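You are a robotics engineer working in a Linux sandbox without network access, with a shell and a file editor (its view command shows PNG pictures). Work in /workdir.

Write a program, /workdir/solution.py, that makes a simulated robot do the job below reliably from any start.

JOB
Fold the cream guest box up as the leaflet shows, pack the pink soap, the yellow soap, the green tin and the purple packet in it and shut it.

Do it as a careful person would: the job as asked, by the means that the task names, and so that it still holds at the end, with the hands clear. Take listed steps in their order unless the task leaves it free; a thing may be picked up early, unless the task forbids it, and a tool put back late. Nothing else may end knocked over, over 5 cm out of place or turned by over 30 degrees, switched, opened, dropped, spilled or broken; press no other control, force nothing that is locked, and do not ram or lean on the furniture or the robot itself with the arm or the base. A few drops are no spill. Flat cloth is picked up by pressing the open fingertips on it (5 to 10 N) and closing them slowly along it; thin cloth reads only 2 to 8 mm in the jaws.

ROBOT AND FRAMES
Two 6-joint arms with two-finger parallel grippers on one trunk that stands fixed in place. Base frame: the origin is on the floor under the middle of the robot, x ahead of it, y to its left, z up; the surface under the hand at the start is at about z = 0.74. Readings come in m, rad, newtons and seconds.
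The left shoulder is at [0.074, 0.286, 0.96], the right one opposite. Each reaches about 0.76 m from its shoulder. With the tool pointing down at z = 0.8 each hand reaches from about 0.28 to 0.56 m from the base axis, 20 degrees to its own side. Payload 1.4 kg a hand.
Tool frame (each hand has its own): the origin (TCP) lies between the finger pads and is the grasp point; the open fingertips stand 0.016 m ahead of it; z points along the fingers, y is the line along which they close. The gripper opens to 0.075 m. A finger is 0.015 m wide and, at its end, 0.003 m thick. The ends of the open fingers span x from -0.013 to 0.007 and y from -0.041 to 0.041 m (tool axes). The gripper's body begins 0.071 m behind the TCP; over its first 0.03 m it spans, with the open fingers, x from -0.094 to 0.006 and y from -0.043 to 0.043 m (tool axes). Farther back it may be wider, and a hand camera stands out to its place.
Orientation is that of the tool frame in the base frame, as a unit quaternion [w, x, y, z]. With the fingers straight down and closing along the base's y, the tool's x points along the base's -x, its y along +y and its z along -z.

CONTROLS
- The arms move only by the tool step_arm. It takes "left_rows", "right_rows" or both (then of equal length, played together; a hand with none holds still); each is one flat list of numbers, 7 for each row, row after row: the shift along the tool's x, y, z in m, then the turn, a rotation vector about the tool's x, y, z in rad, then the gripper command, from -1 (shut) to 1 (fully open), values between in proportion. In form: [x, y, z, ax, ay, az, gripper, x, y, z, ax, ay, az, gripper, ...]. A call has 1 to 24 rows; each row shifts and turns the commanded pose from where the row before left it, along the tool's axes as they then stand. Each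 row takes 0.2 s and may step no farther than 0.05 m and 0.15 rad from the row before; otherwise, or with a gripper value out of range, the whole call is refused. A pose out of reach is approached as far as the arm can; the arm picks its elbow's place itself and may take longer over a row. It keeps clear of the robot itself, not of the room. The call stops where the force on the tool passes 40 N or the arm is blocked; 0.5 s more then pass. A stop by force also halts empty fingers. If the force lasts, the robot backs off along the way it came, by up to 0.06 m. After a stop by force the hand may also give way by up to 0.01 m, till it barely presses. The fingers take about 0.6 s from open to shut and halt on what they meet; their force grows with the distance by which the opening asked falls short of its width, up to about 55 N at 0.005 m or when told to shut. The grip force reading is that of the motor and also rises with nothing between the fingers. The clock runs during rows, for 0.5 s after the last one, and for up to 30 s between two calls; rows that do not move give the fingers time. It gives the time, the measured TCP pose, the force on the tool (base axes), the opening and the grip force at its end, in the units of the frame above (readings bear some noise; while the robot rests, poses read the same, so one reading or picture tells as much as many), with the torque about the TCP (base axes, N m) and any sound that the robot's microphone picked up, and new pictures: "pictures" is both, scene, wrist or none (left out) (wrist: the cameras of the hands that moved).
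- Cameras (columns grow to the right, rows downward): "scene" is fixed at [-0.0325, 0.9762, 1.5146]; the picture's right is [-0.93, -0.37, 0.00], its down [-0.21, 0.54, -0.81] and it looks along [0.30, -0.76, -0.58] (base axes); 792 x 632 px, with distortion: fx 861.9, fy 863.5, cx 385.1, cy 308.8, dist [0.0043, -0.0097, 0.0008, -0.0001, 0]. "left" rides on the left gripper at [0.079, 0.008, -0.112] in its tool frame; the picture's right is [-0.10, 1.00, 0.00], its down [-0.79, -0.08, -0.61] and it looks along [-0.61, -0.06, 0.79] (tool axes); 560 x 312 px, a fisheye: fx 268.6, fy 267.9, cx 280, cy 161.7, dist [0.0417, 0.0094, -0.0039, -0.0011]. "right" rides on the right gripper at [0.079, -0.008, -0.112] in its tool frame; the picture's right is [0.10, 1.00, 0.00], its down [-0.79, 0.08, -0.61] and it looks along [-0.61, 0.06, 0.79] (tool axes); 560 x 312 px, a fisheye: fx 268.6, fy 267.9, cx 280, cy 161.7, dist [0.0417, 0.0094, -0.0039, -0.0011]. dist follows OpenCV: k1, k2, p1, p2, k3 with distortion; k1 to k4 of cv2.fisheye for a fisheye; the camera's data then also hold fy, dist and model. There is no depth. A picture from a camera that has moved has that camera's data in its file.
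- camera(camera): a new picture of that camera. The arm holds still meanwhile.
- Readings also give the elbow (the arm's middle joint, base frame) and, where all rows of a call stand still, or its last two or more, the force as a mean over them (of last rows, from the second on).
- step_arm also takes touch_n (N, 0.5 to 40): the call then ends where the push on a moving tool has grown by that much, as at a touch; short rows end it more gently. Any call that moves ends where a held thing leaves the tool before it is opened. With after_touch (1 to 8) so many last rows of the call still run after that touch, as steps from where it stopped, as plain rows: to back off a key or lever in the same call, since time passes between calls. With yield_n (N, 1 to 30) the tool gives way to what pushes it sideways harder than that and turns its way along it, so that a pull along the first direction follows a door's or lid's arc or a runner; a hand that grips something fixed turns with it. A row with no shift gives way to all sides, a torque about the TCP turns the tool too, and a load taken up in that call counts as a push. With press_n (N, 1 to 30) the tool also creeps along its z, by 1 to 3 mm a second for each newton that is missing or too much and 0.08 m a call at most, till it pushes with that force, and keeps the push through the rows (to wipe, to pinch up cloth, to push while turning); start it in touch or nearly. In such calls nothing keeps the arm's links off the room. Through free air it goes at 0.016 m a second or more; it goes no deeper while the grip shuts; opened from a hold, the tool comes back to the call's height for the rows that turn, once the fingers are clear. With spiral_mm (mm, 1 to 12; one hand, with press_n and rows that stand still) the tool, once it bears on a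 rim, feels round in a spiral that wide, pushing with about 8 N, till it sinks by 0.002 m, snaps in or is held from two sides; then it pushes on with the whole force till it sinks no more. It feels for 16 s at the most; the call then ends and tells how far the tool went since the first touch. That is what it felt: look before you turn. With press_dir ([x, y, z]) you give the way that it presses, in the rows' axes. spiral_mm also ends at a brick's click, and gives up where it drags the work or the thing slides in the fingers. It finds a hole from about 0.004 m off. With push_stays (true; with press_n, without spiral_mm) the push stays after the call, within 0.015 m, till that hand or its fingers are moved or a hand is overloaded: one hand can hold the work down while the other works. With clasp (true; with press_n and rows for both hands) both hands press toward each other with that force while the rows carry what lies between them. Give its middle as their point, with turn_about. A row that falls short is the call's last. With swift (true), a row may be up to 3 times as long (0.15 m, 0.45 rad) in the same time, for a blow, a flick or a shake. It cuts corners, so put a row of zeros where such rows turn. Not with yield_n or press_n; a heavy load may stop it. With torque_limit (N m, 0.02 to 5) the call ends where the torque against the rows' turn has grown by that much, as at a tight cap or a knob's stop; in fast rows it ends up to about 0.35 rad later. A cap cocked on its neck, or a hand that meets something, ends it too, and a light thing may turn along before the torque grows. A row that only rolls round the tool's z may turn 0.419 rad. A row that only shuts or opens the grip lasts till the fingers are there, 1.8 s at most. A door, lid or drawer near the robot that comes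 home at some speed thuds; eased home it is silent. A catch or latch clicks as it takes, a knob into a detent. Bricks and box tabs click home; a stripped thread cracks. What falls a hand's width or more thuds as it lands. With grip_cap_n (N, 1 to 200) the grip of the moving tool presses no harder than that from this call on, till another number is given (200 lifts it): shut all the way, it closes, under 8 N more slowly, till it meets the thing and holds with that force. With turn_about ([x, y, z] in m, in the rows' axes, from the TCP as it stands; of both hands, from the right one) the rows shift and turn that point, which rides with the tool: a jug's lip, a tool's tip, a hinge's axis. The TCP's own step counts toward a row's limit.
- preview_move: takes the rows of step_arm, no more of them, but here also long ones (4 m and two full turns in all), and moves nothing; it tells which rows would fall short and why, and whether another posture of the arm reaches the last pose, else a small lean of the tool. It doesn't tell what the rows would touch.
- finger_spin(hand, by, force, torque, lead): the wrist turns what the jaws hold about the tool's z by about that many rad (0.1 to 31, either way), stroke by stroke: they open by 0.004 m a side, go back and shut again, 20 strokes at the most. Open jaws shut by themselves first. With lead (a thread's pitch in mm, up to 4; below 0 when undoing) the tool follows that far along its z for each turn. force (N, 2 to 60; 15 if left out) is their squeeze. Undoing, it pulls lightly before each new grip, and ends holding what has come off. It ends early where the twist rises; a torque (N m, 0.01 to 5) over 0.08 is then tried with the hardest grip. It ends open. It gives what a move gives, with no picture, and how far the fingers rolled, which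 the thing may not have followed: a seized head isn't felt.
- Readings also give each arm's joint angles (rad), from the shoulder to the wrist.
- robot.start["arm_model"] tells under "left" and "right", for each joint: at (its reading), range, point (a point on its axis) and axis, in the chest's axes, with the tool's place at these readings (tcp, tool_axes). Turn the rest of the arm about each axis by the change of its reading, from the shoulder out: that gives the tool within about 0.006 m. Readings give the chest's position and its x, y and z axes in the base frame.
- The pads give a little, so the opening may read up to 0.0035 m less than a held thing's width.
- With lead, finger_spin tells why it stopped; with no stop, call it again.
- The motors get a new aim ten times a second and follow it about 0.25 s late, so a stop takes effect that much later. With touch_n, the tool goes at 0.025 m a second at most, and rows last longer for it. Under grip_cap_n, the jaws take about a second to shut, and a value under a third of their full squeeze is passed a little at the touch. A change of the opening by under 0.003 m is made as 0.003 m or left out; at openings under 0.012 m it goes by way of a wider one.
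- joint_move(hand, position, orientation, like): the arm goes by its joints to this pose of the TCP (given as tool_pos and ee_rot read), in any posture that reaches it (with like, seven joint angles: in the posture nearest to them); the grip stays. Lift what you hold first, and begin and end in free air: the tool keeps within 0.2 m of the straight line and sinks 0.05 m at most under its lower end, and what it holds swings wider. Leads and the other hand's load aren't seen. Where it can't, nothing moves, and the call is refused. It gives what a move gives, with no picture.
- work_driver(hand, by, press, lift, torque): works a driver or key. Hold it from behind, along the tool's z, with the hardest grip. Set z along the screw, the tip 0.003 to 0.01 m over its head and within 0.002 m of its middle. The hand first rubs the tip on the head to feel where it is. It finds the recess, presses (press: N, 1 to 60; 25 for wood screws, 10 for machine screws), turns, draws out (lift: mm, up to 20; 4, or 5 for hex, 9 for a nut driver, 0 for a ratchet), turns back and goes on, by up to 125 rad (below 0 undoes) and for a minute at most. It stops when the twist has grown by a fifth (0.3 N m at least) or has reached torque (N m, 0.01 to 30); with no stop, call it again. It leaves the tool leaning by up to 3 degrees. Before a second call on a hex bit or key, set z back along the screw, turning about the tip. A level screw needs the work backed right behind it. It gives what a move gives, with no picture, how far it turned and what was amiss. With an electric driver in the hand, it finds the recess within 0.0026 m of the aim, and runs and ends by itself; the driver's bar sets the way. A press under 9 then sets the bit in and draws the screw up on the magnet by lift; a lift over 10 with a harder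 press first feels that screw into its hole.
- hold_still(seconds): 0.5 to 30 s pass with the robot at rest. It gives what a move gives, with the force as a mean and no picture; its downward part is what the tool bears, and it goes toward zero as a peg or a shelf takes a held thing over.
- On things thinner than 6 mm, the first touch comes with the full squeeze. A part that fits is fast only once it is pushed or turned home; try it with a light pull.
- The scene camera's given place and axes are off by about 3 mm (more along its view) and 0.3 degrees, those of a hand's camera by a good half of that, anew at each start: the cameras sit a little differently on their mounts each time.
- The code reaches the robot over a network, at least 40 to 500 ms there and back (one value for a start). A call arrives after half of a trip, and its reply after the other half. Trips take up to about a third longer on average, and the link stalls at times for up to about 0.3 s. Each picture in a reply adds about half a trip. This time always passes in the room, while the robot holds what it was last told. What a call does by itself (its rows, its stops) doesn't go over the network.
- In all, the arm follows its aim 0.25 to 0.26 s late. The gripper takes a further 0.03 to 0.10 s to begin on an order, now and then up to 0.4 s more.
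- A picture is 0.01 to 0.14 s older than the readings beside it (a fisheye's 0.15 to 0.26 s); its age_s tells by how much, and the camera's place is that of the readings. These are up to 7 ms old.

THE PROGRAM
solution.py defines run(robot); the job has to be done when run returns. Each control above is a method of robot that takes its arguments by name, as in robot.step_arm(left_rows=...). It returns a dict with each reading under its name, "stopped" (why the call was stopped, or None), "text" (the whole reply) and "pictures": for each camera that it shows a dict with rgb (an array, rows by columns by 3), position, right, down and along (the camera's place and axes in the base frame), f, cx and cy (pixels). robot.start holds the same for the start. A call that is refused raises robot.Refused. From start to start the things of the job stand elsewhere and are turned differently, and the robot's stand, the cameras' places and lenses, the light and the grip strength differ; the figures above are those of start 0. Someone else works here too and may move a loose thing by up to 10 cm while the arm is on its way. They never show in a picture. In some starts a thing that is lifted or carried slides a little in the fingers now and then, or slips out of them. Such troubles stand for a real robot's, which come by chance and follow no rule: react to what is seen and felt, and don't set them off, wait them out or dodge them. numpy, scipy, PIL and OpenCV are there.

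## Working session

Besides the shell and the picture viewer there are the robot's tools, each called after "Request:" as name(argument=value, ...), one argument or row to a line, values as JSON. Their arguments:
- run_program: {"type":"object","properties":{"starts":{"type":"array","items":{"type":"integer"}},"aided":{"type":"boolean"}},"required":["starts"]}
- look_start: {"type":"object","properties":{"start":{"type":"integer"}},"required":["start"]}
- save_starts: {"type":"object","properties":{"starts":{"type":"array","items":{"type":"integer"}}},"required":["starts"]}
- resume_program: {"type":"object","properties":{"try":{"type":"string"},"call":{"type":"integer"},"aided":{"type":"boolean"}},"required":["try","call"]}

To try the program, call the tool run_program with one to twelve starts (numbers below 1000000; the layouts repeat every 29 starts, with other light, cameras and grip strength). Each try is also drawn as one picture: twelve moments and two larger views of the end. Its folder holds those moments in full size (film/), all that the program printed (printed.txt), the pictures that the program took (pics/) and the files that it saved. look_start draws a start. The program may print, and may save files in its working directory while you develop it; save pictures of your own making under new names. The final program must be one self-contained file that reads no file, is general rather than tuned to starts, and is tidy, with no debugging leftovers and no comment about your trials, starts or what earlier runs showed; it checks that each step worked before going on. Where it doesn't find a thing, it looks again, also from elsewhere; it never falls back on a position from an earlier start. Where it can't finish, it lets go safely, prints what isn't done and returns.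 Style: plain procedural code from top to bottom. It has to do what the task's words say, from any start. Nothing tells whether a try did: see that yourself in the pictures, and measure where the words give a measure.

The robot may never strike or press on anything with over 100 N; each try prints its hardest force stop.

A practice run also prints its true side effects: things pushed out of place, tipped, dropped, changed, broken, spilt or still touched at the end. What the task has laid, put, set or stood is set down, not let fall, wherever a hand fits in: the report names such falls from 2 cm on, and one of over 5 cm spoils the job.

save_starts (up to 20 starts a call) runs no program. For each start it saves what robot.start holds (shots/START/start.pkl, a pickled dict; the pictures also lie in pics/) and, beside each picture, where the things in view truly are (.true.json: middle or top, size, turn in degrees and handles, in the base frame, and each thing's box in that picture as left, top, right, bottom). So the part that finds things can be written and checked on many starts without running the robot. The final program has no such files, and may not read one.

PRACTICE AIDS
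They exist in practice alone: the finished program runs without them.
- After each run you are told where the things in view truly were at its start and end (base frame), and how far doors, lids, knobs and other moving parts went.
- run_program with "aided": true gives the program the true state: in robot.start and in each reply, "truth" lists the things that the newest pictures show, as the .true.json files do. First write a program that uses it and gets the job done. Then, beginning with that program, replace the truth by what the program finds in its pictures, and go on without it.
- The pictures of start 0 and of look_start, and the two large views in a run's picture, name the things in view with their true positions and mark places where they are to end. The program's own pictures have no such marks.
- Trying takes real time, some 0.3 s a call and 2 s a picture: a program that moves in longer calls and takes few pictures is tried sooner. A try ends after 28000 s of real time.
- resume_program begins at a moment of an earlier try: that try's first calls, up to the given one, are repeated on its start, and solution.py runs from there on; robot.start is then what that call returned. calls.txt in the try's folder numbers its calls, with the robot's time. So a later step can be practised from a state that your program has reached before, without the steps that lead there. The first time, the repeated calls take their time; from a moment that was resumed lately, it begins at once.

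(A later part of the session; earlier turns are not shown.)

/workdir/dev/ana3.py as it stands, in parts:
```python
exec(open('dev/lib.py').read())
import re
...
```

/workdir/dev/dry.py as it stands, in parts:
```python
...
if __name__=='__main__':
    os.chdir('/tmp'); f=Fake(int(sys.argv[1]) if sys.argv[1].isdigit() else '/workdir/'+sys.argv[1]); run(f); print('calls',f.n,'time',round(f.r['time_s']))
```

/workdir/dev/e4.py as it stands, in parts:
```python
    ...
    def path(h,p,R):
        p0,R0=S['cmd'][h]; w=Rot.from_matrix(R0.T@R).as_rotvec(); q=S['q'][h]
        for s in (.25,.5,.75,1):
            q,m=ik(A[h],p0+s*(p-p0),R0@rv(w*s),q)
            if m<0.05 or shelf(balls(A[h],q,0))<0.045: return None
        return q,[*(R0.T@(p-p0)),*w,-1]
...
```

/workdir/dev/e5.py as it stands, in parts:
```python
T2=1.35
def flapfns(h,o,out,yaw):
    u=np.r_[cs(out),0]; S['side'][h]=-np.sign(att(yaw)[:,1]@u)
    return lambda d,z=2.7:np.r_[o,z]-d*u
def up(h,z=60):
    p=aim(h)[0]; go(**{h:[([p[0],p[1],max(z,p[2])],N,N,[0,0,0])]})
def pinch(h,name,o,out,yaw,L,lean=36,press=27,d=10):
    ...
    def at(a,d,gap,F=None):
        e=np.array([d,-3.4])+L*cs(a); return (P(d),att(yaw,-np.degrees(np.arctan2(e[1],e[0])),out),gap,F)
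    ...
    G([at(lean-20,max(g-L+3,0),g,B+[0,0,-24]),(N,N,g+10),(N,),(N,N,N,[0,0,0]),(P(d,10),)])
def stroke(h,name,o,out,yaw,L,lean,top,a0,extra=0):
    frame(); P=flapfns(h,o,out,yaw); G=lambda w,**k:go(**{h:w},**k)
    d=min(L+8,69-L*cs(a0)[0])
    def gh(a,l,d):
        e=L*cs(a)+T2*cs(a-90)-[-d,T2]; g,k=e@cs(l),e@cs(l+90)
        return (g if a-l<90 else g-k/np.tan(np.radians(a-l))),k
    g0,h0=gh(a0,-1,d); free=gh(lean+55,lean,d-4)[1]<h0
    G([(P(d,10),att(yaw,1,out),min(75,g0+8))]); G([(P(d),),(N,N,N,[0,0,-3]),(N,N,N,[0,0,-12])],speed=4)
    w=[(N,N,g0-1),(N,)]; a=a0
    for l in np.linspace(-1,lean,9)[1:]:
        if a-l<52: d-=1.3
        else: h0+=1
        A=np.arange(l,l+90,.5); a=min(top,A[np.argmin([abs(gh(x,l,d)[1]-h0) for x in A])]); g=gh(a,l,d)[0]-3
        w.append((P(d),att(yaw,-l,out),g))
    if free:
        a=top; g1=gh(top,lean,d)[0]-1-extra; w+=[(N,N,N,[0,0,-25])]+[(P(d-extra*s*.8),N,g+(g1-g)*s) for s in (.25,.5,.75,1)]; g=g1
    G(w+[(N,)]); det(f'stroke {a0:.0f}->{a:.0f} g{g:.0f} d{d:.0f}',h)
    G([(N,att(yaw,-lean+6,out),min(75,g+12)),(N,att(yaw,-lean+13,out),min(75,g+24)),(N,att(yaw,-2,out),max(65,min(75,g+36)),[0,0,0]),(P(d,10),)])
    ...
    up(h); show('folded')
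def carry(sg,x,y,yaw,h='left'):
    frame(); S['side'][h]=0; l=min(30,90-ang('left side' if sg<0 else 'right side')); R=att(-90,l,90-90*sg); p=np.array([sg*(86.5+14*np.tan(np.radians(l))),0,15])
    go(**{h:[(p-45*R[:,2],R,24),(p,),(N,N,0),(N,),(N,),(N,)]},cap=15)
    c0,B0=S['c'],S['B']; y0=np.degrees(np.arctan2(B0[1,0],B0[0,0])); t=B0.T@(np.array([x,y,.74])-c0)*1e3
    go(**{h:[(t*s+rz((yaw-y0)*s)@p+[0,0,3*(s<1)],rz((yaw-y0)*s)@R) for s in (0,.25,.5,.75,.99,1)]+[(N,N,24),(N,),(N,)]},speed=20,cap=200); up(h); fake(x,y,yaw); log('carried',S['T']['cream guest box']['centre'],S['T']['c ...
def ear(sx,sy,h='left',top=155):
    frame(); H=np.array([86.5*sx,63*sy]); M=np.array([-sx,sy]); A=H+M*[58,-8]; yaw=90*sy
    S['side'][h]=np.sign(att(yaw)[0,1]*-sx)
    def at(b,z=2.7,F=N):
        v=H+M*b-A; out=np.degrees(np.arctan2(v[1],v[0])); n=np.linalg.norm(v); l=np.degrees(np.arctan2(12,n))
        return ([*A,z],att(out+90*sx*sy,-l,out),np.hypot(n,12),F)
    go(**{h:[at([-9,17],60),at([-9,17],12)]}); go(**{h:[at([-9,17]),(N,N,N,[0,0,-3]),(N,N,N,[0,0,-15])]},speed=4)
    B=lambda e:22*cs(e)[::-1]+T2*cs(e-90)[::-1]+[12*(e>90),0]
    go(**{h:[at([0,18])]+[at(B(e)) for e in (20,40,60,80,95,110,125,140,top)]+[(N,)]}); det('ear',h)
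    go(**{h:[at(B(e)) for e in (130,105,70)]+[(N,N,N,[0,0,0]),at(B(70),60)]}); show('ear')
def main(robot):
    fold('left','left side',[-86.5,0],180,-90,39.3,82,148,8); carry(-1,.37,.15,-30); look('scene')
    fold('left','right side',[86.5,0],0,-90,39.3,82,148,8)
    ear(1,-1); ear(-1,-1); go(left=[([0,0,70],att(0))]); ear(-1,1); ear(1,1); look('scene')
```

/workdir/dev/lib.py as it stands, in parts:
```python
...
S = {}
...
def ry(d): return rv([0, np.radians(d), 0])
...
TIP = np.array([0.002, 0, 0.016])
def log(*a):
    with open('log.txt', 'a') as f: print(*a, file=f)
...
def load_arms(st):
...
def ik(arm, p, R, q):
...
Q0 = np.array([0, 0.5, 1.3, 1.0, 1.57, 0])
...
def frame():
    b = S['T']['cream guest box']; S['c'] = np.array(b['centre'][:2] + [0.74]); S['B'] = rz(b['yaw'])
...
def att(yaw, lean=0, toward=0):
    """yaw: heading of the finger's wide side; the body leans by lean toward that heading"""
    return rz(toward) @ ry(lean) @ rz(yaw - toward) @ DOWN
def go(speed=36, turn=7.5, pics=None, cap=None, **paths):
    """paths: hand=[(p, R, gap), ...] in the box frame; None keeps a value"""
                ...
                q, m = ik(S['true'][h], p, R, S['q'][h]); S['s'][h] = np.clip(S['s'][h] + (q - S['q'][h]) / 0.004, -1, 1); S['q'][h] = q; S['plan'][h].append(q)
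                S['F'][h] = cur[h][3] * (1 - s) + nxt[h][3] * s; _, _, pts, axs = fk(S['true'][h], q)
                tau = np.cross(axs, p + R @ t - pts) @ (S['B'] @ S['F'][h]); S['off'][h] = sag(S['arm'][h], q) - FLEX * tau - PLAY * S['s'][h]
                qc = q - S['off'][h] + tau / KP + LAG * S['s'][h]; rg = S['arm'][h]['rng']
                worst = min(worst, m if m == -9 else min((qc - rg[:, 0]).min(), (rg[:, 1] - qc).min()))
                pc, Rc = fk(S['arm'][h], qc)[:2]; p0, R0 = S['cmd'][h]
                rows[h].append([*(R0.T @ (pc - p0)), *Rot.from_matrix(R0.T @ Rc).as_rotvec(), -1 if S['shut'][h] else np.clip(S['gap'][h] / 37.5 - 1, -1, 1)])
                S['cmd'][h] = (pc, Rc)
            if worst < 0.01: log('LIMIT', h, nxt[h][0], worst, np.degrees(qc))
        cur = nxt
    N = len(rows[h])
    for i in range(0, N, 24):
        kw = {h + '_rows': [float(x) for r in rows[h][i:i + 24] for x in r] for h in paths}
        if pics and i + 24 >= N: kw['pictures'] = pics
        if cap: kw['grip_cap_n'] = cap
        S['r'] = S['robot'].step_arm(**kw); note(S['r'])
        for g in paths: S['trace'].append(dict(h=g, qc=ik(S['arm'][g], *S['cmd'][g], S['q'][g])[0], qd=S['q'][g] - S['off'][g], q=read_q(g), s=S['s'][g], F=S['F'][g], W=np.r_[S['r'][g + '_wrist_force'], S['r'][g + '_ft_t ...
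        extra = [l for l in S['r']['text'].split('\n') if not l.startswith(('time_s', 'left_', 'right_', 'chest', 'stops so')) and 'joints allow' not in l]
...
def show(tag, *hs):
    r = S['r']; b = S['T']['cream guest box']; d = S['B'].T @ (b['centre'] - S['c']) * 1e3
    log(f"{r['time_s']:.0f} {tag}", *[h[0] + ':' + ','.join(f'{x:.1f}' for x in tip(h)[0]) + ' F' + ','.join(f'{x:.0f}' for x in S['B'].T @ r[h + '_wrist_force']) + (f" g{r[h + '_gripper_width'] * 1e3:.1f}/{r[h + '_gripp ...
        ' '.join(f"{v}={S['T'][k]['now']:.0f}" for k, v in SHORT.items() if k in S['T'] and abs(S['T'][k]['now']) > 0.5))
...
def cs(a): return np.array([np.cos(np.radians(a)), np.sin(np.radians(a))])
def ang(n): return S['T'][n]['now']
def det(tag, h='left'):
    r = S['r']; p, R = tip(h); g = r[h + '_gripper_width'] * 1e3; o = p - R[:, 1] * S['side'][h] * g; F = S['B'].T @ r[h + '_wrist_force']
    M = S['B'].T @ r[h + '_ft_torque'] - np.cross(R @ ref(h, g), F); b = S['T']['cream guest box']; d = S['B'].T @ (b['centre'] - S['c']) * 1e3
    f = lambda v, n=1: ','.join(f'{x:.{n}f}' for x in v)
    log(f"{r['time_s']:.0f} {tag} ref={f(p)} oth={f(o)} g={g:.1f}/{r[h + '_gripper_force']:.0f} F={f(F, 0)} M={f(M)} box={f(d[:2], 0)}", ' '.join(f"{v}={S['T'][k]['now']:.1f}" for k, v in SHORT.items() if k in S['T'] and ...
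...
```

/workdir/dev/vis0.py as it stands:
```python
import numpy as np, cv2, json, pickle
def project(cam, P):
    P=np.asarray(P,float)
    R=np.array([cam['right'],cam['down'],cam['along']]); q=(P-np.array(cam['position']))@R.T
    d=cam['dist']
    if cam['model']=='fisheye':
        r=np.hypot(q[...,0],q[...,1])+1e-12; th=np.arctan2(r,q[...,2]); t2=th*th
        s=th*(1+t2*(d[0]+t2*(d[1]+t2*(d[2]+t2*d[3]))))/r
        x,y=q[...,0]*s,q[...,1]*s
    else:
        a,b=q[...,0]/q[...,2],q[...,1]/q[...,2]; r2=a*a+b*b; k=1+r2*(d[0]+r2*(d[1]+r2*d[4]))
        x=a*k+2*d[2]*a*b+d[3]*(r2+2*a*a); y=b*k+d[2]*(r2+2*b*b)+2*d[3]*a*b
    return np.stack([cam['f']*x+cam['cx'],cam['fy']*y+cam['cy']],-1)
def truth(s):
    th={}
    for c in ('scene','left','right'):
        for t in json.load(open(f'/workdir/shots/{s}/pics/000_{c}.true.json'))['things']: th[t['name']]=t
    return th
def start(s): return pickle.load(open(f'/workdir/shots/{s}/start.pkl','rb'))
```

```bash
cd /workdir; cat > dev/lg.sh <<'E'
for d in runs/$1*; do echo $d; sed -E 's/ oth=[^ ]*//; s/ M=[^ ]*//' $d/log.txt | cut -c1-${2:-170}; done
E
sh dev/lg.sh 030
```

```text
runs/030_start0
14 lift 22 ref=-80.1,-0.0,5.1 g=44.7/7 F=-3,2,26 box=-2,-0 LS=37.2
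24 stroke 16->66 g47 d21 ref=-68.3,-1.8,4.5 g=46.9/0 F=-3,1,12 box=5,-0 LS=49.5
32 stroke 22->75 g45 d22 ref=-65.8,-3.1,4.5 g=44.2/0 F=-2,1,12 box=8,-1 LS=59.4
43 stroke 28->148 g13 d24 ref=-69.4,-3.1,19.9 g=14.5/14 F=0,-1,31 box=17,2 LS=86.6
54 stroke 43->148 g21 d36 ref=-56.2,-3.4,5.8 g=20.1/0 F=-1,-0,25 box=5,-0 LS=126.2
65 stroke 65->148 g19 d47 ref=-54.9,-3.3,5.7 g=20.4/4 F=-1,0,24 box=-2,-0 LS=141.5 lfe=-14.9 lbe=-14.9
69 folded LS=75
carried [0.368, 0.151, 0.742] -30.0
94 lift 16 ref=78.2,-0.6,0.8 g=41.1/6 F=3,-2,24 box=-1,0 LS=74.7 RS=36.1
104 stroke 15->66 g47 d21 ref=67.0,-1.8,4.9 g=48.6/0 F=-0,-1,16 box=-7,0 LS=74.5 RS=13.9
112 stroke 14->64 g47 d20 ref=67.0,-0.6,4.8 g=46.9/0 F=-2,-1,16 box=-9,1 LS=74.4 RS=14.7
121 stroke 15->66 g47 d21 ref=66.1,-1.7,5.0 g=48.6/0 F=-2,-1,17 box=-7,0 LS=74.3 RS=15.5
129 stroke 16->66 g47 d21 ref=65.8,-2.2,4.7 g=48.6/0 F=-2,-1,17 box=-9,-0 LS=74.3 RS=15.6
137 stroke 16->66 g47 d21 ref=66.2,-2.5,4.6 g=48.5/0 F=-1,-1,14 box=-8,1 LS=74.2 RS=16.2
141 folded box [-7  0  2] -35.0 0 LS=74 RS=16
150 ear ref=29.5,-55.4,4.2 g=39.3/0 F=-2,0,19 box=3,-2 LS=74.2 RS=16.2
153 ear box [ 3 -2  2] -35.0 0 LS=74 RS=16
162 ear ref=-49.8,-57.8,3.5 g=38.1/0 F=-0,-2,15 box=0,3 LS=54.8 RS=16.2 lfe=-2.4 rfe=1.2 FW=1.0
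166 ear box [2 4 2] -32.0 0 LS=55 RS=16 lfe=-2 rfe=1 FW=1
178 ear ref=-31.0,55.8,3.8 g=38.8/0 F=-0,2,17 box=-5,3 LS=54.8 RS=16.2 lfe=-2.3 rfe=1.2 lbe=-1.9 FW=0.9
182 ear box [-7  3  2] -32.0 0 LS=55 RS=16 lfe=-2 rfe=1 lbe=-2 FW=1
191 ear ref=28.6,54.6,3.9 g=38.4/0 F=-1,-1,15 box=3,2 LS=54.9 RS=16.2 lfe=-2.3 rfe=1.2 lbe=-1.9 FW=0.8
195 ear box [4 1 2] -32.0 0 LS=55 RS=16 lfe=-2 rfe=1 lbe=-2 FW=1
runs/030_start7
11 lift 23 ref=-78.2,0.4,3.8 g=44.5/9 F=-3,0,24 box=0,0 LS=37.1
20 stroke 15->66 g47 d21 ref=-65.7,-0.9,3.6 g=45.9/0 F=-1,1,11 box=5,-0 LS=14.0
28 stroke 14->64 g48 d20 ref=-65.3,-2.3,3.8 g=45.9/0 F=-1,1,11 box=4,0 LS=14.8
36 stroke 15->66 g47 d21 ref=-65.9,-0.8,3.9 g=45.6/0 F=-1,1,11 box=5,-1 LS=14.2
44 stroke 14->65 g47 d21 ref=-66.4,-3.0,3.7 g=46.2/0 F=0,1,10 box=4,0 LS=13.9
52 stroke 14->64 g47 d20 ref=-66.7,-1.5,3.8 g=45.9/0 F=-1,0,13 box=4,-0 LS=14.0
55 folded box [4 0 2] 27.0 0 LS=14
carried [0.439, 0.111, 0.742] 30.0
LIMIT left [72.5  0.  60. ] -9 [ 18.6  79.3  14.9  89.4  86.7 -40.7]
LIMIT left [72.5  0.  12. ] -9 [ 18.7  86.4  11.1  85.6  86.7 -40.7]
LIMIT left [74.5  0.   2.7] 0.0024945043075341733 [ 19.2  92.    4.2  87.9  86.5 -40.5]
LIMIT left [74.5  0.   2.7] 0.0024945043075341733 [ 19.2  92.    4.2  87.9  86.5 -40.5]
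LIMIT left [74.5  0.   2.7] 0.0024945043075341733 [ 19.2  92.    4.2  87.9  86.5 -40.5]
LIMIT left [82.8  0.   2.7] -0.9131305148552377 [ 29.  128.6 -50.3 102.3 101.3 -31.1]
79 lift 16 ref=79.6,-1.5,4.0 g=41.4/6 F=1,2,26 box=0,0 LS=10.5 RS=32.5
LIMIT left [82.8  0.   2.7] -0.7953906225490853 [ 22.9 115.4 -27.4  97.   90.7 -36.2]
LIMIT left [82.8  0.   2.7] -0.48248266689513775 [ 22.4 114.4 -25.6  95.7  91.2 -36.7]
LIMIT left [82.8  0.   2.7] -0.48248266689513775 [ 22.4 114.4 -25.6  95.7  91.2 -36.7]
LIMIT left [82.8  0.   2.7] -0.5484369665429554 [ 21.9 106.  -29.4  97.6  97.4 -38.2]
LIMIT left [76.5  0.  10. ] -0.5917030816087143 [ 22.9 106.  -31.9 100.   97.5 -37.1]
LIMIT left [55.8  0.  10. ] -0.43656868777823016 [ 20.1  97.2 -12.2  96.2  88.7 -39.7]
LIMIT left [55.8  0.   2.7] -0.269289379659704 [ 20.1  99.1 -13.4  95.7  88.7 -39.7]
LIMIT left [55.8  0.   2.7] -0.26221867419545974 [ 20.1 100.1 -13.   94.6  88.7 -39.7]
LIMIT left [55.8  0.   2.7] -0.25161261599909346 [ 20.2 103.1 -11.8  91.2  88.8 -39.7]
LIMIT left [55.8  0.   2.7] -0.27686483407576495 [ 20.7 104.1 -13.9  92.9  88.6 -39.1]
LIMIT left [55.8  0.   2.7] -0.27686483407576495 [ 20.7 104.1 -13.9  92.9  88.6 -39.1]
LIMIT left [57.1  0.   2.7] -0.4387461125165539 [ 22.1 108.3 -23.1  96.3  91.5 -37.5]
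LIMIT left [58.4  0.   2.7] -0.561053238477045 [ 23.2 111.5 -30.1  98.5  94.  -36.3]
LIMIT left [59.7  0.   2.7] -0.6649403518460211 [ 24.4 114.3 -36.1 100.1  96.7 -35.1]
LIMIT left [61.   0.   2.7] -0.7562093795511254 [ 25.7 117.  -41.3 101.2  99.4 -34.1]
LIMIT left [62.3  0.   2.7] -0.8373028612011921 [ 27.  119.5 -46.  101.9 102.2 -33.1]
LIMIT left [63.6  0.   2.7] -0.9101660488175525 [ 28.3 122.  -50.1 101.9 105.1 -32.3]
LIMIT left [64.9  0.   2.7] -0.9753469389114114 [ 29.6 124.4 -53.9 101.7 108.  -31.6]
LIMIT left [66.2  0.   2.7] -1.0341247870421364 [ 30.9 126.8 -57.3 101.3 111.1 -31.1]
LIMIT left [66.2  0.   2.7] -1.0341247870421364 [ 30.9 126.8 -57.3 101.3 111.1 -31.1]
88 stroke 13->63 g48 d20 ref=65.6,-3.2,4.3 g=47.6/0 F=-0,1,14 box=-6,-1 LS=10.6 RS=11.3
LIMIT left [66.2  0.   2.7] -0.9150087300894728 [ 27.9 121.7 -50.4 101.5 106.3 -33.1]
LIMIT left [66.2  0.   2.7] -0.7624900650238737 [ 25.2 116.6 -41.7  99.7 101.5 -35. ]
LIMIT left [66.2  0.   2.7] -0.6425524975035188 [ 20.   98.9 -14.5  94.9  91.  -39.7]
LIMIT left [66.2  0.  10. ] -0.27775250247444316 [ 20.   97.8 -13.9  95.8  91.  -39.7]
LIMIT left [56.  0. 10.] -0.29856535338416296 [ 21.3  99.1 -15.1  97.9  88.7 -39.9]
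LIMIT left [56.   0.   2.7] -0.308431740989009 [ 21.3 100.2 -15.7  96.9  88.7 -39.9]
LIMIT left [56.   0.   2.7] -0.3014258001483925 [ 21.3 101.2 -15.3  95.8  88.7 -39.9]
LIMIT left [56.   0.   2.7] -0.2909168888874677 [ 21.4 104.1 -14.1  92.4  88.7 -39.9]
LIMIT left [56.   0.   2.7] -0.31389508668435073 [ 21.7 105.1 -16.   94.   88.6 -39.3]
LIMIT left [56.   0.   2.7] -0.31389508668435073 [ 21.7 105.1 -16.   94.   88.6 -39.3]
LIMIT left [57.3  0.   2.7] -0.4677939175299621 [ 22.8 109.  -24.8  97.2  91.5 -37.7]
LIMIT left [58.6  0.   2.7] -0.5862451348605544 [ 24.  112.1 -31.6  99.3  94.  -36.5]
LIMIT left [59.9  0.   2.7] -0.6878114362954882 [ 25.2 114.9 -37.4 100.8  96.6 -35.3]
LIMIT left [61.2  0.   2.7] -0.777509493418812 [ 26.5 117.5 -42.5 101.8  99.3 -34.3]
LIMIT left [62.5  0.   2.7] -0.8575087131992243 [ 27.7 120.  -47.1 102.5 102.1 -33.3]
LIMIT left [63.8  0.   2.7] -0.92932541056112 [ 29.  122.4 -51.2 102.4 105.  -32.5]
LIMIT left [65.1  0.   2.7] -0.9941923805626711 [ 30.3 124.8 -55.  102.2 108.  -31.9]
LIMIT left [66.4  0.   2.7] -1.0523488698228414 [ 31.6 127.2 -58.3 101.7 111.  -31.4]
LIMIT left [66.4  0.   2.7] -1.0523488698228414 [ 31.6 127.2 -58.3 101.7 111.  -31.4]
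95 stroke 11->61 g48 d20 ref=67.4,-3.6,4.5 g=47.6/0 F=-1,-1,13 box=-4,-0 LS=10.7 RS=11.7
LIMIT left [66.4  0.   2.7] -0.933930950392561 [ 28.7 122.1 -51.5 102.1 106.2 -33.3]
LIMIT left [66.4  0.   2.7] -0.7830945699032417 [ 25.9 117.1 -42.9 100.4 101.5 -35.2]
LIMIT left [66.4  0.   2.7] -0.6652639719303086 [ 20.8  99.9 -16.6  96.   90.9 -40. ]
LIMIT left [66.4  0.  10. ] -0.31551802238855176 [ 20.8  98.8 -16.1  97.   90.9 -40. ]
LIMIT left [56.  0. 10.] -0.30893129347229475 [ 21.8  98.9 -15.7  98.5  88.7 -40.4]
LIMIT left [56.   0.   2.7] -0.32942931623408794 [ 21.8 100.7 -16.9  97.5  88.7 -40.4]
LIMIT left [56.   0.   2.7] -0.3224602491910967 [ 21.8 101.7 -16.5  96.4  88.7 -40.4]
LIMIT left [56.   0.   2.7] -0.3120066486266099 [ 21.9 104.7 -15.3  93.   88.7 -40.4]
LIMIT left [56.   0.   2.7] -0.3340707446579042 [ 22.2 105.6 -17.1  94.6  88.5 -39.8]
LIMIT left [56.   0.   2.7] -0.3340707446579042 [ 22.2 105.6 -17.1  94.6  88.5 -39.8]
LIMIT left [57.3  0.   2.7] -0.4851762529813898 [ 23.4 109.5 -25.8  97.7  91.4 -38.2]
LIMIT left [58.6  0.   2.7] -0.6024538194270166 [ 24.5 112.5 -32.5  99.7  93.9 -37. ]
LIMIT left [59.9  0.   2.7] -0.7034750112857094 [ 25.7 115.3 -38.3 101.2  96.5 -35.8]
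LIMIT left [61.2  0.   2.7] -0.7926686583195501 [ 27.  117.9 -43.4 102.2  99.2 -34.8]
LIMIT left [62.5  0.   2.7] -0.8726488513630274 [ 28.2 120.4 -48.  102.8 102.  -33.9]
LIMIT left [63.8  0.   2.7] -0.9448226988799723 [ 29.5 122.8 -52.1 102.7 104.9 -33. ]
LIMIT left [65.1  0.   2.7] -1.0096317229343132 [ 30.8 125.2 -55.8 102.6 107.8 -32.4]
LIMIT left [66.4  0.   2.7] -1.068234758136023 [ 32.1 127.6 -59.2 102.1 110.8 -31.9]
LIMIT left [66.4  0.   2.7] -1.068234758136023 [ 32.1 127.6 -59.2 102.1 110.8 -31.9]
103 stroke 12->62 g48 d20 ref=66.2,-1.5,4.4 g=47.9/0 F=-0,-0,14 box=-4,-1 LS=10.7 RS=11.8
LIMIT left [66.4  0.   2.7] -0.9494493505421342 [ 29.2 122.5 -52.4 102.4 106.1 -33.8]
LIMIT left [66.4  0.   2.7] -0.7985488995643752 [ 26.5 117.5 -43.8 100.8 101.3 -35.7]
LIMIT left [66.4  0.   2.7] -0.6809997509919024 [ 21.3 100.4 -17.8  96.6  90.9 -40.4]
LIMIT left [66.4  0.  10. ] -0.3360689901285463 [ 21.3  99.3 -17.3  97.6  90.9 -40.4]
LIMIT left [56.  0. 10.] -0.33469572375702666 [ 22.2  99.8 -17.2  99.3  88.6 -39.4]
LIMIT left [56.   0.   2.7] -0.3547920461427365 [ 22.3 101.4 -18.3  98.3  88.6 -39.4]
LIMIT left [56.   0.   2.7] -0.3478677669296931 [ 22.3 102.4 -17.9  97.2  88.7 -39.4]
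LIMIT left [56.   0.   2.7] -0.3374813481101281 [ 22.3 105.4 -16.7  93.8  88.7 -39.5]
LIMIT left [56.   0.   2.7] -0.3579319186510843 [ 22.6 106.2 -18.5  95.3  88.6 -39.2]
LIMIT left [56.   0.   2.7] -0.3579319186510843 [ 22.6 106.2 -18.5  95.3  88.6 -39.2]
LIMIT left [57.3  0.   2.7] -0.5029185904549722 [ 23.8 109.9 -26.8  98.3  91.4 -37.8]
LIMIT left [58.6  0.   2.7] -0.6167264840596354 [ 25.  112.9 -33.3 100.2  94.  -36.5]
LIMIT left [59.9  0.   2.7] -0.7152802112691347 [ 26.2 115.6 -39.  101.6  96.6 -35.3]
LIMIT left [61.2  0.   2.7] -0.802815898683789 [ 27.5 118.1 -44.  102.6  99.3 -34.3]
LIMIT left [62.5  0.   2.7] -0.8811760621638886 [ 28.7 120.6 -48.5 103.1 102.1 -33.3]
LIMIT left [63.8  0.   2.7] -0.9516991061147664 [ 30.  123.  -52.5 103.  105.  -32.5]
LIMIT left [65.1  0.   2.7] -1.0155126782177901 [ 31.4 125.3 -56.2 102.9 107.9 -31.8]
LIMIT left [66.4  0.   2.7] -1.0729884621871806 [ 32.7 127.7 -59.5 102.4 111.  -31.3]
LIMIT left [66.4  0.   2.7] -1.0729884621871806 [ 32.7 127.7 -59.5 102.4 111.  -31.3]
111 stroke 12->62 g48 d20 ref=65.3,-3.4,4.3 g=46.8/0 F=-0,1,13 box=-4,0 LS=10.8 RS=11.2
LIMIT left [66.4  0.   2.7] -0.9563165606744647 [ 29.7 122.7 -52.8 102.7 106.2 -33.3]
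LIMIT left [66.4  0.   2.7] -0.8084310289565062 [ 26.9 117.8 -44.3 101.2 101.4 -35.2]
LIMIT left [66.4  0.   2.7] -0.6935316662751551 [ 21.8 101.1 -19.2  97.3  90.9 -40. ]
LIMIT left [66.4  0.  10. ] -0.3603710446545391 [ 21.8 100.  -18.6  98.3  90.9 -40. ]
LIMIT left [56.1  0.  10. ] -0.3722183910455211 [ 22.8 101.  -19.3 100.2  88.6 -40.4]
LIMIT left [56.1  0.   2.7] -0.38500164294549905 [ 22.8 102.2 -20.1  99.2  88.6 -40.4]
LIMIT left [56.1  0.   2.7] -0.3781341586171416 [ 22.8 103.2 -19.7  98.1  88.7 -40.4]
LIMIT left [56.1  0.   2.7] -0.36783293212460544 [ 22.9 106.2 -18.5  94.7  88.7 -40.4]
LIMIT left [56.   0.   2.7] -0.38714352479465663 [ 23.2 107.  -20.2  96.2  88.5 -39.8]
LIMIT left [56.   0.   2.7] -0.38714352479465663 [ 23.2 107.  -20.2  96.2  88.5 -39.8]
LIMIT left [57.4  0.   2.7] -0.5278129126328731 [ 24.4 110.6 -28.2  99.   91.4 -38.2]
LIMIT left [58.7  0.   2.7] -0.6391807605841299 [ 25.5 113.5 -34.6 100.8  93.9 -37. ]
LIMIT left [60.   0.   2.7] -0.7367466610189268 [ 26.7 116.1 -40.2 102.2  96.5 -35.8]
LIMIT left [61.3  0.   2.7] -0.8232360208767424 [ 28.  118.6 -45.2 103.2  99.2 -34.8]
LIMIT left [62.6  0.   2.7] -0.9011413132983327 [ 29.3 121.1 -49.6 103.6 102.  -33.8]
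LIMIT left [63.9  0.   2.7] -0.9716628524855045 [ 30.6 123.5 -53.7 103.5 104.9 -33. ]
LIMIT left [65.2  0.   2.7] -1.0351351933214719 [ 31.9 125.8 -57.3 103.4 107.8 -32.3]
LIMIT left [66.5  0.   2.7] -1.0926156675592082 [ 33.2 128.2 -60.6 102.8 110.9 -31.8]
LIMIT left [66.5  0.   2.7] -1.0926156675592082 [ 33.2 128.2 -60.6 102.8 110.9 -31.8]
118 stroke 11->61 g48 d20 ref=65.5,-1.7,4.4 g=47.9/0 F=-1,0,16 box=-1,-0 LS=10.8 RS=11.7
LIMIT left [66.5  0.   2.7] -0.9759347746412906 [ 30.3 123.2 -53.9 103.2 106.1 -33.8]
LIMIT left [66.5  0.   2.7] -0.8285561910196565 [ 27.5 118.3 -45.5 101.8 101.3 -35.7]
LIMIT left [66.5  0.   2.7] -0.7147931347052592 [ 22.3 101.9 -20.8  98.2  90.9 -40.4]
LIMIT left [66.5  0.  10. ] -0.38993445405850513 [ 22.3 100.8 -20.3  99.2  90.9 -40.5]
LIMIT left [66.5  0.  60. ] -0.3484458142422066 [ 22.2  92.1 -14.3 101.8  90.9 -40.5]
121 folded LS=11 RS=12
LIMIT left [ 28.5 -55.   60. ] -0.4382030418962353 [ 33.6  96.3 -23.1  99.9  95.8 -50.3]
LIMIT left [ 28.5 -55.   12. ] -0.5251275813943781 [ 33.7 104.3 -28.1  96.9  95.8 -50.1]
LIMIT left [ 28.5 -55.    2.7] -0.5349812847264243 [ 33.7 105.7 -28.7  96.1  95.8 -50.1]
LIMIT left [ 28.5 -55.    2.7] -0.5269476816156078 [ 33.7 106.8 -28.2  95.6  95.2 -49.9]
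LIMIT left [ 28.5 -55.    2.7] -0.5162362108011858 [ 33.8 110.9 -26.4  93.9  92.9 -49.4]
LIMIT left [ 28.5 -55.    2.7] -0.5955838816665419 [ 34.5 113.7 -32.1  96.9  92.7 -52.5]
LIMIT left [ 28.5 -55.    2.7] -0.6758813221539642 [ 35.1 116.  -36.7  98.9  91.6 -57.2]
LIMIT left [ 28.5 -55.    2.7] -0.7578225617328194 [ 35.6 118.3 -41.4 100.7  92.5 -57. ]
LIMIT left [ 28.5 -55.    2.7] -0.8173333764688995 [ 36.2 120.2 -44.8 101.7  93.8 -53.2]
LIMIT left [ 28.5 -55.    2.7] -0.822363326192879 [ 36.8 120.5 -45.1 101.   96.4 -45.6]
LIMIT left [ 28.5 -55.    2.7] -1.0045119928000297 [ 39.6 126.8 -55.6 102.2 101.8 -41.2]
LIMIT left [ 28.5 -55.    2.7] -0.9123115401499944 [ 39.7 121.2 -45.2  99.7 105.2 -27.7]
LIMIT left [ 28.5 -55.    2.7] -0.724398054669298 [ 38.1 115.2 -33.5  97.  105.7 -16.7]
LIMIT left [ 28.5 -55.    2.7] -0.5453170607838064 [ 36.4 110.6 -24.9  94.8 104.3 -10.7]
LIMIT left [ 28.5 -55.    2.7] -0.3874523288267351 [ 35.  108.1 -20.2  93.4 102.8  -8.8]
LIMIT left [ 28.5 -55.    2.7] -0.3874523288267351 [ 35.  108.1 -20.2  93.4 102.8  -8.8]
129 ear ref=25.7,-55.2,3.6 g=38.6/0 F=-1,1,14 box=3,-1 LS=10.8 RS=11.7
LIMIT left [ 28.5 -55.    2.7] -0.5723186906778677 [ 38.  114.3 -30.8  96.6 105.6 -14.7]
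LIMIT left [ 28.5 -55.    2.7] -0.8997461603831572 [ 39.8 123.9 -49.6 101.  104.  -32.7]
LIMIT left [ 28.5 -55.    2.7] -0.8794300423444598 [ 36.1 119.8 -44.9 101.7  94.5 -50.5]
LIMIT left [ 28.5 -55.    2.7] -0.8611128958159497 [ 36.  114.6 -47.3 100.7  99.3 -51.6]
LIMIT left [ 28.5 -55.   60. ] -0.8362424549035784 [ 35.9 105.6 -43.6 106.   99.3 -51.7]
132 ear box [ 4 -2  2] 27.0 0 LS=11 RS=12
LIMIT left [-28.5 -55.   60. ] -0.7218624174764805 [ 36.4  96.3 -24.2 109.8  79.7  -5.4]
LIMIT left [-28.5 -55.   12. ] -0.5531450200793692 [ 36.6 105.  -29.7 106.3  79.7  -5.3]
LIMIT left [-28.5 -55.    2.7] -0.5628986021019243 [ 36.7 106.4 -30.3 105.5  79.7  -5.3]
LIMIT left [-28.5 -55.    2.7] -0.5558254756376388 [ 36.7 107.3 -29.8 104.6  79.5  -5.5]
LIMIT left [-28.5 -55.    2.7] -0.546394640351925 [ 36.8 111.3 -28.2 101.3  78.8  -6. ]
LIMIT left [-28.5 -55.    2.7] -0.5132422660824993 [ 35.4 111.1 -27.4 100.6  78.5  -3.6]
LIMIT left [-28.5 -55.    2.7] -0.5342078899329818 [ 34.4 111.6 -28.6 100.2  78.4   0.7]
LIMIT left [-28.5 -55.    2.7] -0.5344000477576945 [ 33.4 111.8 -28.6 100.2  77.6  -0.6]
LIMIT left [-28.5 -55.    2.7] -0.497561127581438 [ 32.5 110.5 -26.5 100.   76.2  -4.5]
LIMIT left [-28.5 -55.    2.7] -0.4163788719320989 [ 32.2 108.5 -21.9  99.1  74.6 -12.6]
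LIMIT left [-28.5 -55.    2.7] -0.32896597645175113 [ 29.  103.9  -9.8  94.6  69.3 -20.2]
LIMIT left [-28.5 -55.    2.7] -9 [ 31.1 100.8  -2.   94.8  70.5 -32.3]
LIMIT left [-28.5 -55.    2.7] -9 [ 33.4  91.6  16.3  87.5  72.9 -41.3]
LIMIT left [-28.5 -55.    2.7] -9 [ 35.3  91.   16.6  87.2  75.1 -46. ]
141 ear ref=-25.9,-57.5,3.2 g=39.2/0 F=-1,6,13 box=-4,-3 LS=10.8 RS=11.7
LIMIT left [-28.5 -55.    2.7] -9 [ 33.6  91.1  17.1  87.2  73.2 -42.8]
LIMIT left [-28.5 -55.    2.7] -9 [ 30.   89.6  19.7  81.9  69.6 -28.2]
144 ear box [-4 -2  2] 27.0 0 LS=11 RS=12
LIMIT left [-28.5  55.   60. ] -0.005136781438729532 [ 21.5  24.9 112.5  51.9  85.  118.3]
LIMIT left [-28.5  55.   12. ] -0.0072361712261592714 [ 21.7  32.4 115.7  42.1  85.  118.4]
LIMIT left [-28.5  55.    2.7] -0.007643028874740665 [ 21.7  33.8 116.1  40.3  85.  118.4]
LIMIT left [-28.5  55.    2.7] -0.009928187631482288 [ 21.8  34.6 116.5  40.5  85.7 118.6]
LIMIT left [-28.5  55.    2.7] -0.01906882265844967 [ 21.8  37.6 118.3  41.7  88.4 119.1]
   !! ['left hand out of reach, approached as far as the arm can: row 7 (row 7: joint 6 at its end (1 is at the shoulder); short by 0.012 m and 0.035 rad)']
LIMIT left [-28.5  55.    2.7] -0.13744494719578482 [ 15.3  45.5  98.5  57.9  74.  125.9]
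LIMIT left [-28.5  55.    2.7] -0.34962703585756527 [ 16.   40.5 106.8  49.5  71.7 138. ]
LIMIT left [-28.5  55.    2.7] -0.5167496713327924 [ 17.6  36.5 112.9  42.8  72.2 147.6]
LIMIT left [-28.5  55.    2.7] -0.6164286225561342 [ 19.5  33.9 116.4  38.7  73.9 153.3]
LIMIT left [-28.5  55.    2.7] -0.6164286225561342 [ 19.5  33.9 116.4  38.7  73.9 153.3]
   !! ['left hand out of reach, approached as far as the arm can: row 8 (row 8: joint 6 at its end (1 is at the shoulder); short by 0.002 m and 0.052 rad)']
155 ear ref=-35.2,62.7,3.4 g=27.2/0 F=2,-1,8 box=-4,2 LS=10.8 RS=11.7
LIMIT left [-28.5  55.    2.7] -0.41238358024239297 [ 16.5  39.  109.1  47.   71.5 141.6]
LIMIT left [-28.5  55.    2.7] -0.282522532229355 [ 15.5  47.7  95.2  60.7  75.9 121.3]
LIMIT left [-28.5  55.    2.7] -0.0013013773908250315 [ 19.5  40.9 103.3  51.8  84.  111.3]
   !! ['left hand out of reach, approached as far as the arm can: row 1 (row 1: joint 6 at its end (1 is at the shoulder); short by 0.004 m and 0.105 rad)']
156 ear box [-4  2  1] 27.0 0 LS=11 RS=12
LIMIT left [28.5 55.  60. ] -0.652702470077517 [ 17.9  25.5 111.5  39.7  98.6 155.4]
LIMIT left [28.5 55.  12. ] -0.654580000426563 [ 18.   32.9 114.6  30.   98.6 155.5]
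   !! ['left hand out of reach, approached as far as the arm can: row 1 (row 1: joint 6 at its end (1 is at the shoulder); short by 0.015 m and 0.122 rad)']
LIMIT left [28.5 55.   2.7] -0.654943439095514 [ 18.   33.5 115.   28.2  98.6 155.5]
LIMIT left [28.5 55.   2.7] -0.6526585144217893 [ 18.   34.3 115.5  29.   99.  155.4]
LIMIT left [28.5 55.   2.7] -0.6496119481901568 [ 18.   37.7 117.6  32.2 100.8 154.9]
LIMIT left [28.5 55.   2.7] -0.7341618971694976 [ 19.7  37.2 118.6  32.4 101.2 160.1]
LIMIT left [28.5 55.   2.7] -0.8498545301931952 [ 21.   37.1 118.9  33.8 101.4 166.7]
LIMIT left [28.5 55.   2.7] -0.8813531007536732 [ 22.6  37.  119.5  33.2 102.2 168.5]
LIMIT left [28.5 55.   2.7] -0.8396567595726725 [ 23.8  36.7 120.6  31.8 103.3 166.1]
LIMIT left [28.5 55.   2.7] -0.7116757476678361 [ 24.2  35.8 122.8  28.6 104.5 158.8]
LIMIT left [28.5 55.   2.7] -0.7355719719028317 [ 29.   35.4 127.   23.6 109.7 160.1]
LIMIT left [28.5 55.   2.7] -0.5780050251741318 [ 25.7  33.3 131.9  16.  108.  142.6]
LIMIT left [28.5 55.   2.7] -0.3003752473519379 [ 22.   32.7 132.6  13.1 104.4 128. ]
LIMIT left [28.5 55.   2.7] -0.09526643200321505 [ 19.2  34.3 129.3  14.9 101.3 119. ]
   !! ['left hand out of reach, approached as far as the arm can: row 2 (row 2: joint 6 at its end (1 is at the shoulder); short by 0.006 m and 0.087 rad)']
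167 ear ref=-41.8,92.7,20.3 g=59.9/0 F=-5,-6,26 box=36,18 LS=10.8 RS=11.7
LIMIT left [28.5 55.   2.7] -0.14682018000522667 [ 21.3  29.2 129.2   4.6 103.5 126.4]
LIMIT left [28.5 55.   2.7] -0.5693925105408395 [ 27.3  30.5 127.3  10.7 112.6 150.6]
LIMIT left [28.5 55.   2.7] -0.8173595056302454 [ 23.7  32.9 118.3  25.7 105.  164.8]
LIMIT left [28.5 55.   2.7] -0.8173595056302454 [ 23.7  32.9 118.3  25.7 105.  164.8]
LIMIT left [28.5 55.  60. ] -0.8145441681889145 [ 23.5  23.6 114.9  37.5 105.  164.5]
   !! ['left hand out of reach, approached as far as the arm can: row 1 (row 1: joint 6 at its end (1 is at the shoulder); short by 0.007 m and 0.07 rad)']
ERR stopped
```

```bash
cd /workdir
python3 - <<'E'
s=open('dev/lib.py').read()
s=s.replace("""            if worst < 0.01: log('LIMIT', h, nxt[h][0], worst, np.degrees(qc))
""","""            if worst < 0.0:
                S['lim'] = S.get('lim', 0) + 1
                if S['lim'] < 4 or type(S['robot']).__name__ == 'Fake': log('LIMIT', h, nxt[h][0], round(worst, 2), np.degrees(qc).round())
                elif worst < -0.2: raise RuntimeError('limit')
""")
open('dev/lib.py','w').write(s)
s=open('dev/e5.py').read()
a=s.index('def stroke'); b=s.index('def carry')
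s=s[:a]+'''def turn_up(h,name,o,out,yaw,L,a0,l0=40,l1=28):
    frame(); P=flapfns(h,o,out,yaw); S['side'][h]*=-1; G=lambda w,**k:go(**{h:w},**k); t=np.tan(np.radians(l0))
    e=L*cs(a0)+T2*cs(a0-90)+[0,T2]; Q=lambda c,z:P(-(e[0]+(z-e[1])*t+c),z); r=L-(e[1]-2)/cs(l0)[0]
    G([(Q(7,35),att(yaw,l0,out),24),(Q(7,10),)]); G([(Q(7,5),),(Q(-2,2),),(N,)],speed=5); det('under',h)
    W=lambda a,g=0,f=0:(P(-r*cs(a)[0],T2+r*cs(a)[1]),att(yaw,90-a,out),g,[0,0,-f])
    G([(W(90-l0)[0],N,0),(N,),(N,),(N,)]); det('grip',h)
    G([W(a,0,a/150) for a in np.linspace(90-l0,90+l1,9)[1:]]+[(N,)]); det('rolled',h)
    G([W(a) for a in (90+l1-18,80,68)]+[(N,N,20),(N,),(P(-r*cs(68)[0]-10-12,58),)])
def crease(h,name,o,out,yaw,L,a0,g1,lean=30):
    frame(); P=flapfns(h,o,out,yaw); G=lambda w,**k:go(**{h:w},**k); d=min(L+10,69-L*cs(a0)[0])
    G([(P(d,55),att(yaw,0,out),75),(P(d,10),)]); G([(P(d),),(N,N,N,[0,0,-3]),(N,N,N,[0,0,-25])],speed=4)
    G([(N,att(yaw,-3,out),d+5),(P(d-2),att(yaw,-20,out),d-8),(P(d-3),att(yaw,-lean,out),d-16)]+[(P(d-3-4*s),N,(d-16)*(1-s)+g1*s) for s in (.25,.5,.75,1,1)]); det(f'crease {a0:.0f} d{d:.0f}',h)
    G([(N,att(yaw,-20,out),50),(N,),(N,att(yaw,-3,out),70),(P(d-10),N,N,[0,0,0]),(P(d-10,55),)])
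def fold(h,name,o,out,yaw,L,want,g1):
    for i in range(5):
        a=ang(name)
        if a>want: break
        if a<9: pinch(h,name,o,out,yaw,L); up(h,35)
        elif a<45: turn_up(h,name,o,out,yaw,L,a)
        else: crease(h,name,o,out,yaw,L,a,g1)
    else: raise RuntimeError('fold')
    up(h); show('folded')
'''+s[b:]
s=s.replace("at([-9,17],60),at([-9,17],12)]}); go(**{h:[at([-9,17])","at([-13,15],60),at([-13,15],12)]}); go(**{h:[at([-13,15])").replace("A=H+M*[58,-8]","A=H+M*[57,-8]")
s=s.replace("82,148,8","80,13")
open('dev/e5.py','w').write(s)
E
cat > dev/lg.sh <<'E'
for d in runs/$1*; do echo $d; sed -E 's/ oth=[^ ]*//; s/ M=[^ ]*//' $d/log.txt | cut -c1-${3:-150} | tail -n ${2:-30}; done
E
cat dev/lib.py dev/e5.py > solution.py; sed -i 's/^    os.chdir/    SEQ=iter([0,15,58,86]*20); ang=lambda n:86 if sys._getframe(1).f_code.co_name!="fold" else next(SEQ)\n    os.chdir/' dev/dry.py;  timeout 100 python3 dev/dry.py 0 | tail -12;  timeout 100 python3 dev/dry.py 7 | tail -12
```

```text
LIMIT left [104.9   0.   23.2] -9 [ 32.  88.  16. 115.  89. -93.]
LIMIT left [104.9   0.   23.2] -9 [ 32.  88.  16. 115.  89. -93.]
LIMIT left [104.9   0.   23.2] -9 [ 32.  88.  16. 115.  89. -93.]
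LIMIT left [101.4   0.   25.7] -9 [ 32.  86.  16. 111.  88. -91.]
LIMIT left [97.7  0.  27.7] -9 [ 32.  84.  16. 105.  88. -91.]
LIMIT left [93.7  0.  29. ] -0.15 [ 32.  67.  48.  82.  89. -91.]
LIMIT left [97.2  0.  27.8] -9 [ 32.  94.  -5. 115.  89. -92.]
LIMIT left [97.2  0.  27.8] -9 [ 32.  84.  14. 106.  89. -92.]
LIMIT left [97.2  0.  27.8] -9 [ 32.  79.  24. 101.  89. -92.]
LIMIT left [119.2   0.   58. ] -9 [ 32.  76.  24. 104.  89. -92.]
q [array([ 11.,  25., 115.,  26.,  91.,  93.]), array([-0.,  4., 96., 80., 90., -1.])] apart 347
calls 61 time 149
LIMIT left [29.5 55.   2.7] -1.6 [  8. 138. -86. 121.  83.  53.]
LIMIT left [29.5 55.   2.7] -1.46 [  9. 136. -81. 121.  84.  51.]
LIMIT left [29.5 55.   2.7] -1.46 [  9. 136. -81. 121.  84.  51.]
call 59 arms,shelfL,shelfR,tableL,tableR [277.1  -7.5 178.  -36.7 251. ] [array([29.5, 55. ,  2.7]), array([ 147.4, -346.7,  195.1])]
LIMIT left [29.5 55.   2.7] -1.62 [  7. 142. -91. 121.  83.  58.]
LIMIT left [29.5 55.   2.7] -1.82 [   9.  148. -102.  124.   89.   78.]
LIMIT left [29.5 55.   2.7] -1.75 [ 11. 140. -92. 128.  95.  95.]
LIMIT left [29.5 55.   2.7] -1.67 [ 11. 136. -94. 123.  92.  96.]
LIMIT left [29.5 55.  60. ] -1.65 [ 11. 124. -90. 131.  91.  96.]
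call 60 arms,shelfL,shelfR,tableL,tableR [261.1  -5.3 178.  -34.9 251. ] [array([29.5, 55. , 60. ]), array([ 147.4, -346.7,  195.1])]
q [array([ 11., 124., -90., 131.,  91.,  96.]), array([14., 11., 99., 70., 90., 14.])] apart 262
calls 60 time 148
```

```bash
cd /workdir; cat > dev/reach.py <<'E'
import sys; sys.path.insert(0,'dev')
from vis0 import *
exec(open('dev/lib.py').read())
A=load_arms(start(0))['left']
def rng(D,phi,flip,pitch,z=.75):
    p=np.array([.06+D,.3,z]); out=[]
    for sg in (1,-1):
        q=Q0.copy(); best=-1; yaw=phi+flip; q[5]=np.radians((yaw)%360-180)
        for l in range(0,61,5):
            R=att(yaw,sg*l,phi)@ry(pitch); q,m=ik(A,p-R@TIP,R,q)
            if m<0.06: break
            best=l
        out.append(best)
    return out
print(att(0)@ry(20)[:,2])
for pitch in (0,25,40):
  print('pitch',pitch)
  for D in (.25,.3,.35,.4,.45,.5):
    print(D,[tuple(rng(D,phi,90,pitch)) for phi in (30,45,60,75,90,120,150)])
E
python3 dev/reach.py
```

```text
[-0.3  0.  -0.9]
pitch 0
0.25 [(-1, -1), (-1, -1), (-1, -1), (-1, -1), (-1, -1), (-1, -1), (15, 50)]
0.3 [(-1, -1), (-1, -1), (-1, -1), (-1, -1), (-1, -1), (-1, -1), (10, 45)]
0.35 [(-1, -1), (-1, -1), (-1, -1), (-1, -1), (-1, -1), (-1, -1), (5, 35)]
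0.4 [(-1, -1), (-1, -1), (-1, -1), (-1, -1), (-1, -1), (-1, -1), (0, 30)]
0.45 [(-1, -1), (-1, -1), (-1, -1), (-1, -1), (-1, -1), (-1, -1), (-1, -1)]
0.5 [(-1, -1), (-1, -1), (-1, -1), (-1, -1), (-1, -1), (-1, -1), (-1, -1)]
pitch 25
0.25 [(-1, -1), (-1, -1), (-1, -1), (-1, -1), (-1, -1), (-1, -1), (-1, -1)]
0.3 [(-1, -1), (-1, -1), (-1, -1), (-1, -1), (-1, -1), (-1, -1), (-1, -1)]
0.35 [(-1, -1), (-1, -1), (-1, -1), (-1, -1), (-1, -1), (-1, -1), (-1, -1)]
0.4 [(-1, -1), (-1, -1), (-1, -1), (-1, -1), (-1, -1), (-1, -1), (-1, -1)]
0.45 [(-1, -1), (-1, -1), (-1, -1), (-1, -1), (-1, -1), (-1, -1), (-1, -1)]
0.5 [(-1, -1), (-1, -1), (-1, -1), (-1, -1), (-1, -1), (-1, -1), (-1, -1)]
pitch 40
0.25 [(-1, -1), (-1, -1), (-1, -1), (-1, -1), (-1, -1), (-1, -1), (-1, -1)]
0.3 [(-1, -1), (-1, -1), (-1, -1), (-1, -1), (-1, -1), (-1, -1), (-1, -1)]
0.35 [(-1, -1), (-1, -1), (-1, -1), (-1, -1), (-1, -1), (-1, -1), (-1, -1)]
0.4 [(-1, -1), (-1, -1), (-1, -1), (-1, -1), (-1, -1), (-1, -1), (-1, -1)]
0.45 [(-1, -1), (-1, -1), (-1, -1), (-1, -1), (-1, -1), (-1, -1), (-1, -1)]
0.5 [(-1, -1), (-1, -1), (-1, -1), (-1, -1), (-1, -1), (-1, -1), (-1, -1)]
```

```bash
cd /workdir; sed -i 's/q\[5\]=np.radians((yaw)%360-180)/q[5]=np.radians(yaw)/; s/rng(D,phi,90,pitch)/rng(D,phi,-90,-pitch)/; /^print(att/d' dev/reach.py; python3 dev/reach.py | tr -d ' '
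```

```text
pitch0
0.25[(50,60),(50,60),(60,60),(60,60),(60,60),(60,60),(60,50)]
0.3[(40,60),(45,60),(50,60),(60,60),(60,60),(60,50),(60,40)]
0.35[(30,60),(35,60),(40,60),(50,60),(60,60),(60,40),(60,30)]
0.4[(20,60),(25,60),(30,60),(40,60),(60,60),(60,30),(60,20)]
0.45[(10,60),(15,60),(15,60),(25,60),(45,45),(60,15),(60,10)]
0.5[(0,60),(0,60),(-1,-1),(-1,-1),(-1,-1),(-1,-1),(60,0)]
pitch25
0.25[(55,25),(60,30),(60,60),(60,60),(60,60),(60,60),(25,55)]
0.3[(45,45),(55,55),(60,60),(60,60),(60,60),(60,60),(45,45)]
0.35[(40,50),(50,60),(60,60),(60,60),(60,60),(60,60),(50,40)]
0.4[(35,55),(40,60),(55,60),(60,60),(60,60),(60,55),(55,35)]
0.45[(25,60),(35,60),(45,60),(60,60),(60,60),(60,45),(60,25)]
0.5[(15,60),(20,60),(35,60),(55,60),(60,60),(60,35),(60,15)]
pitch40
0.25[(60,20),(60,15),(60,10),(60,5),(60,60),(5,60),(20,60)]
0.3[(50,35),(60,30),(60,40),(60,60),(60,60),(40,60),(35,50)]
0.35[(45,45),(60,45),(60,50),(60,60),(60,60),(50,60),(45,45)]
0.4[(40,50),(50,50),(60,60),(60,60),(60,60),(60,60),(50,40)]
0.45[(30,55),(45,60),(60,60),(60,60),(60,60),(60,60),(55,30)]
0.5[(20,60),(35,60),(55,60),(60,60),(60,60),(60,55),(60,20)]
```

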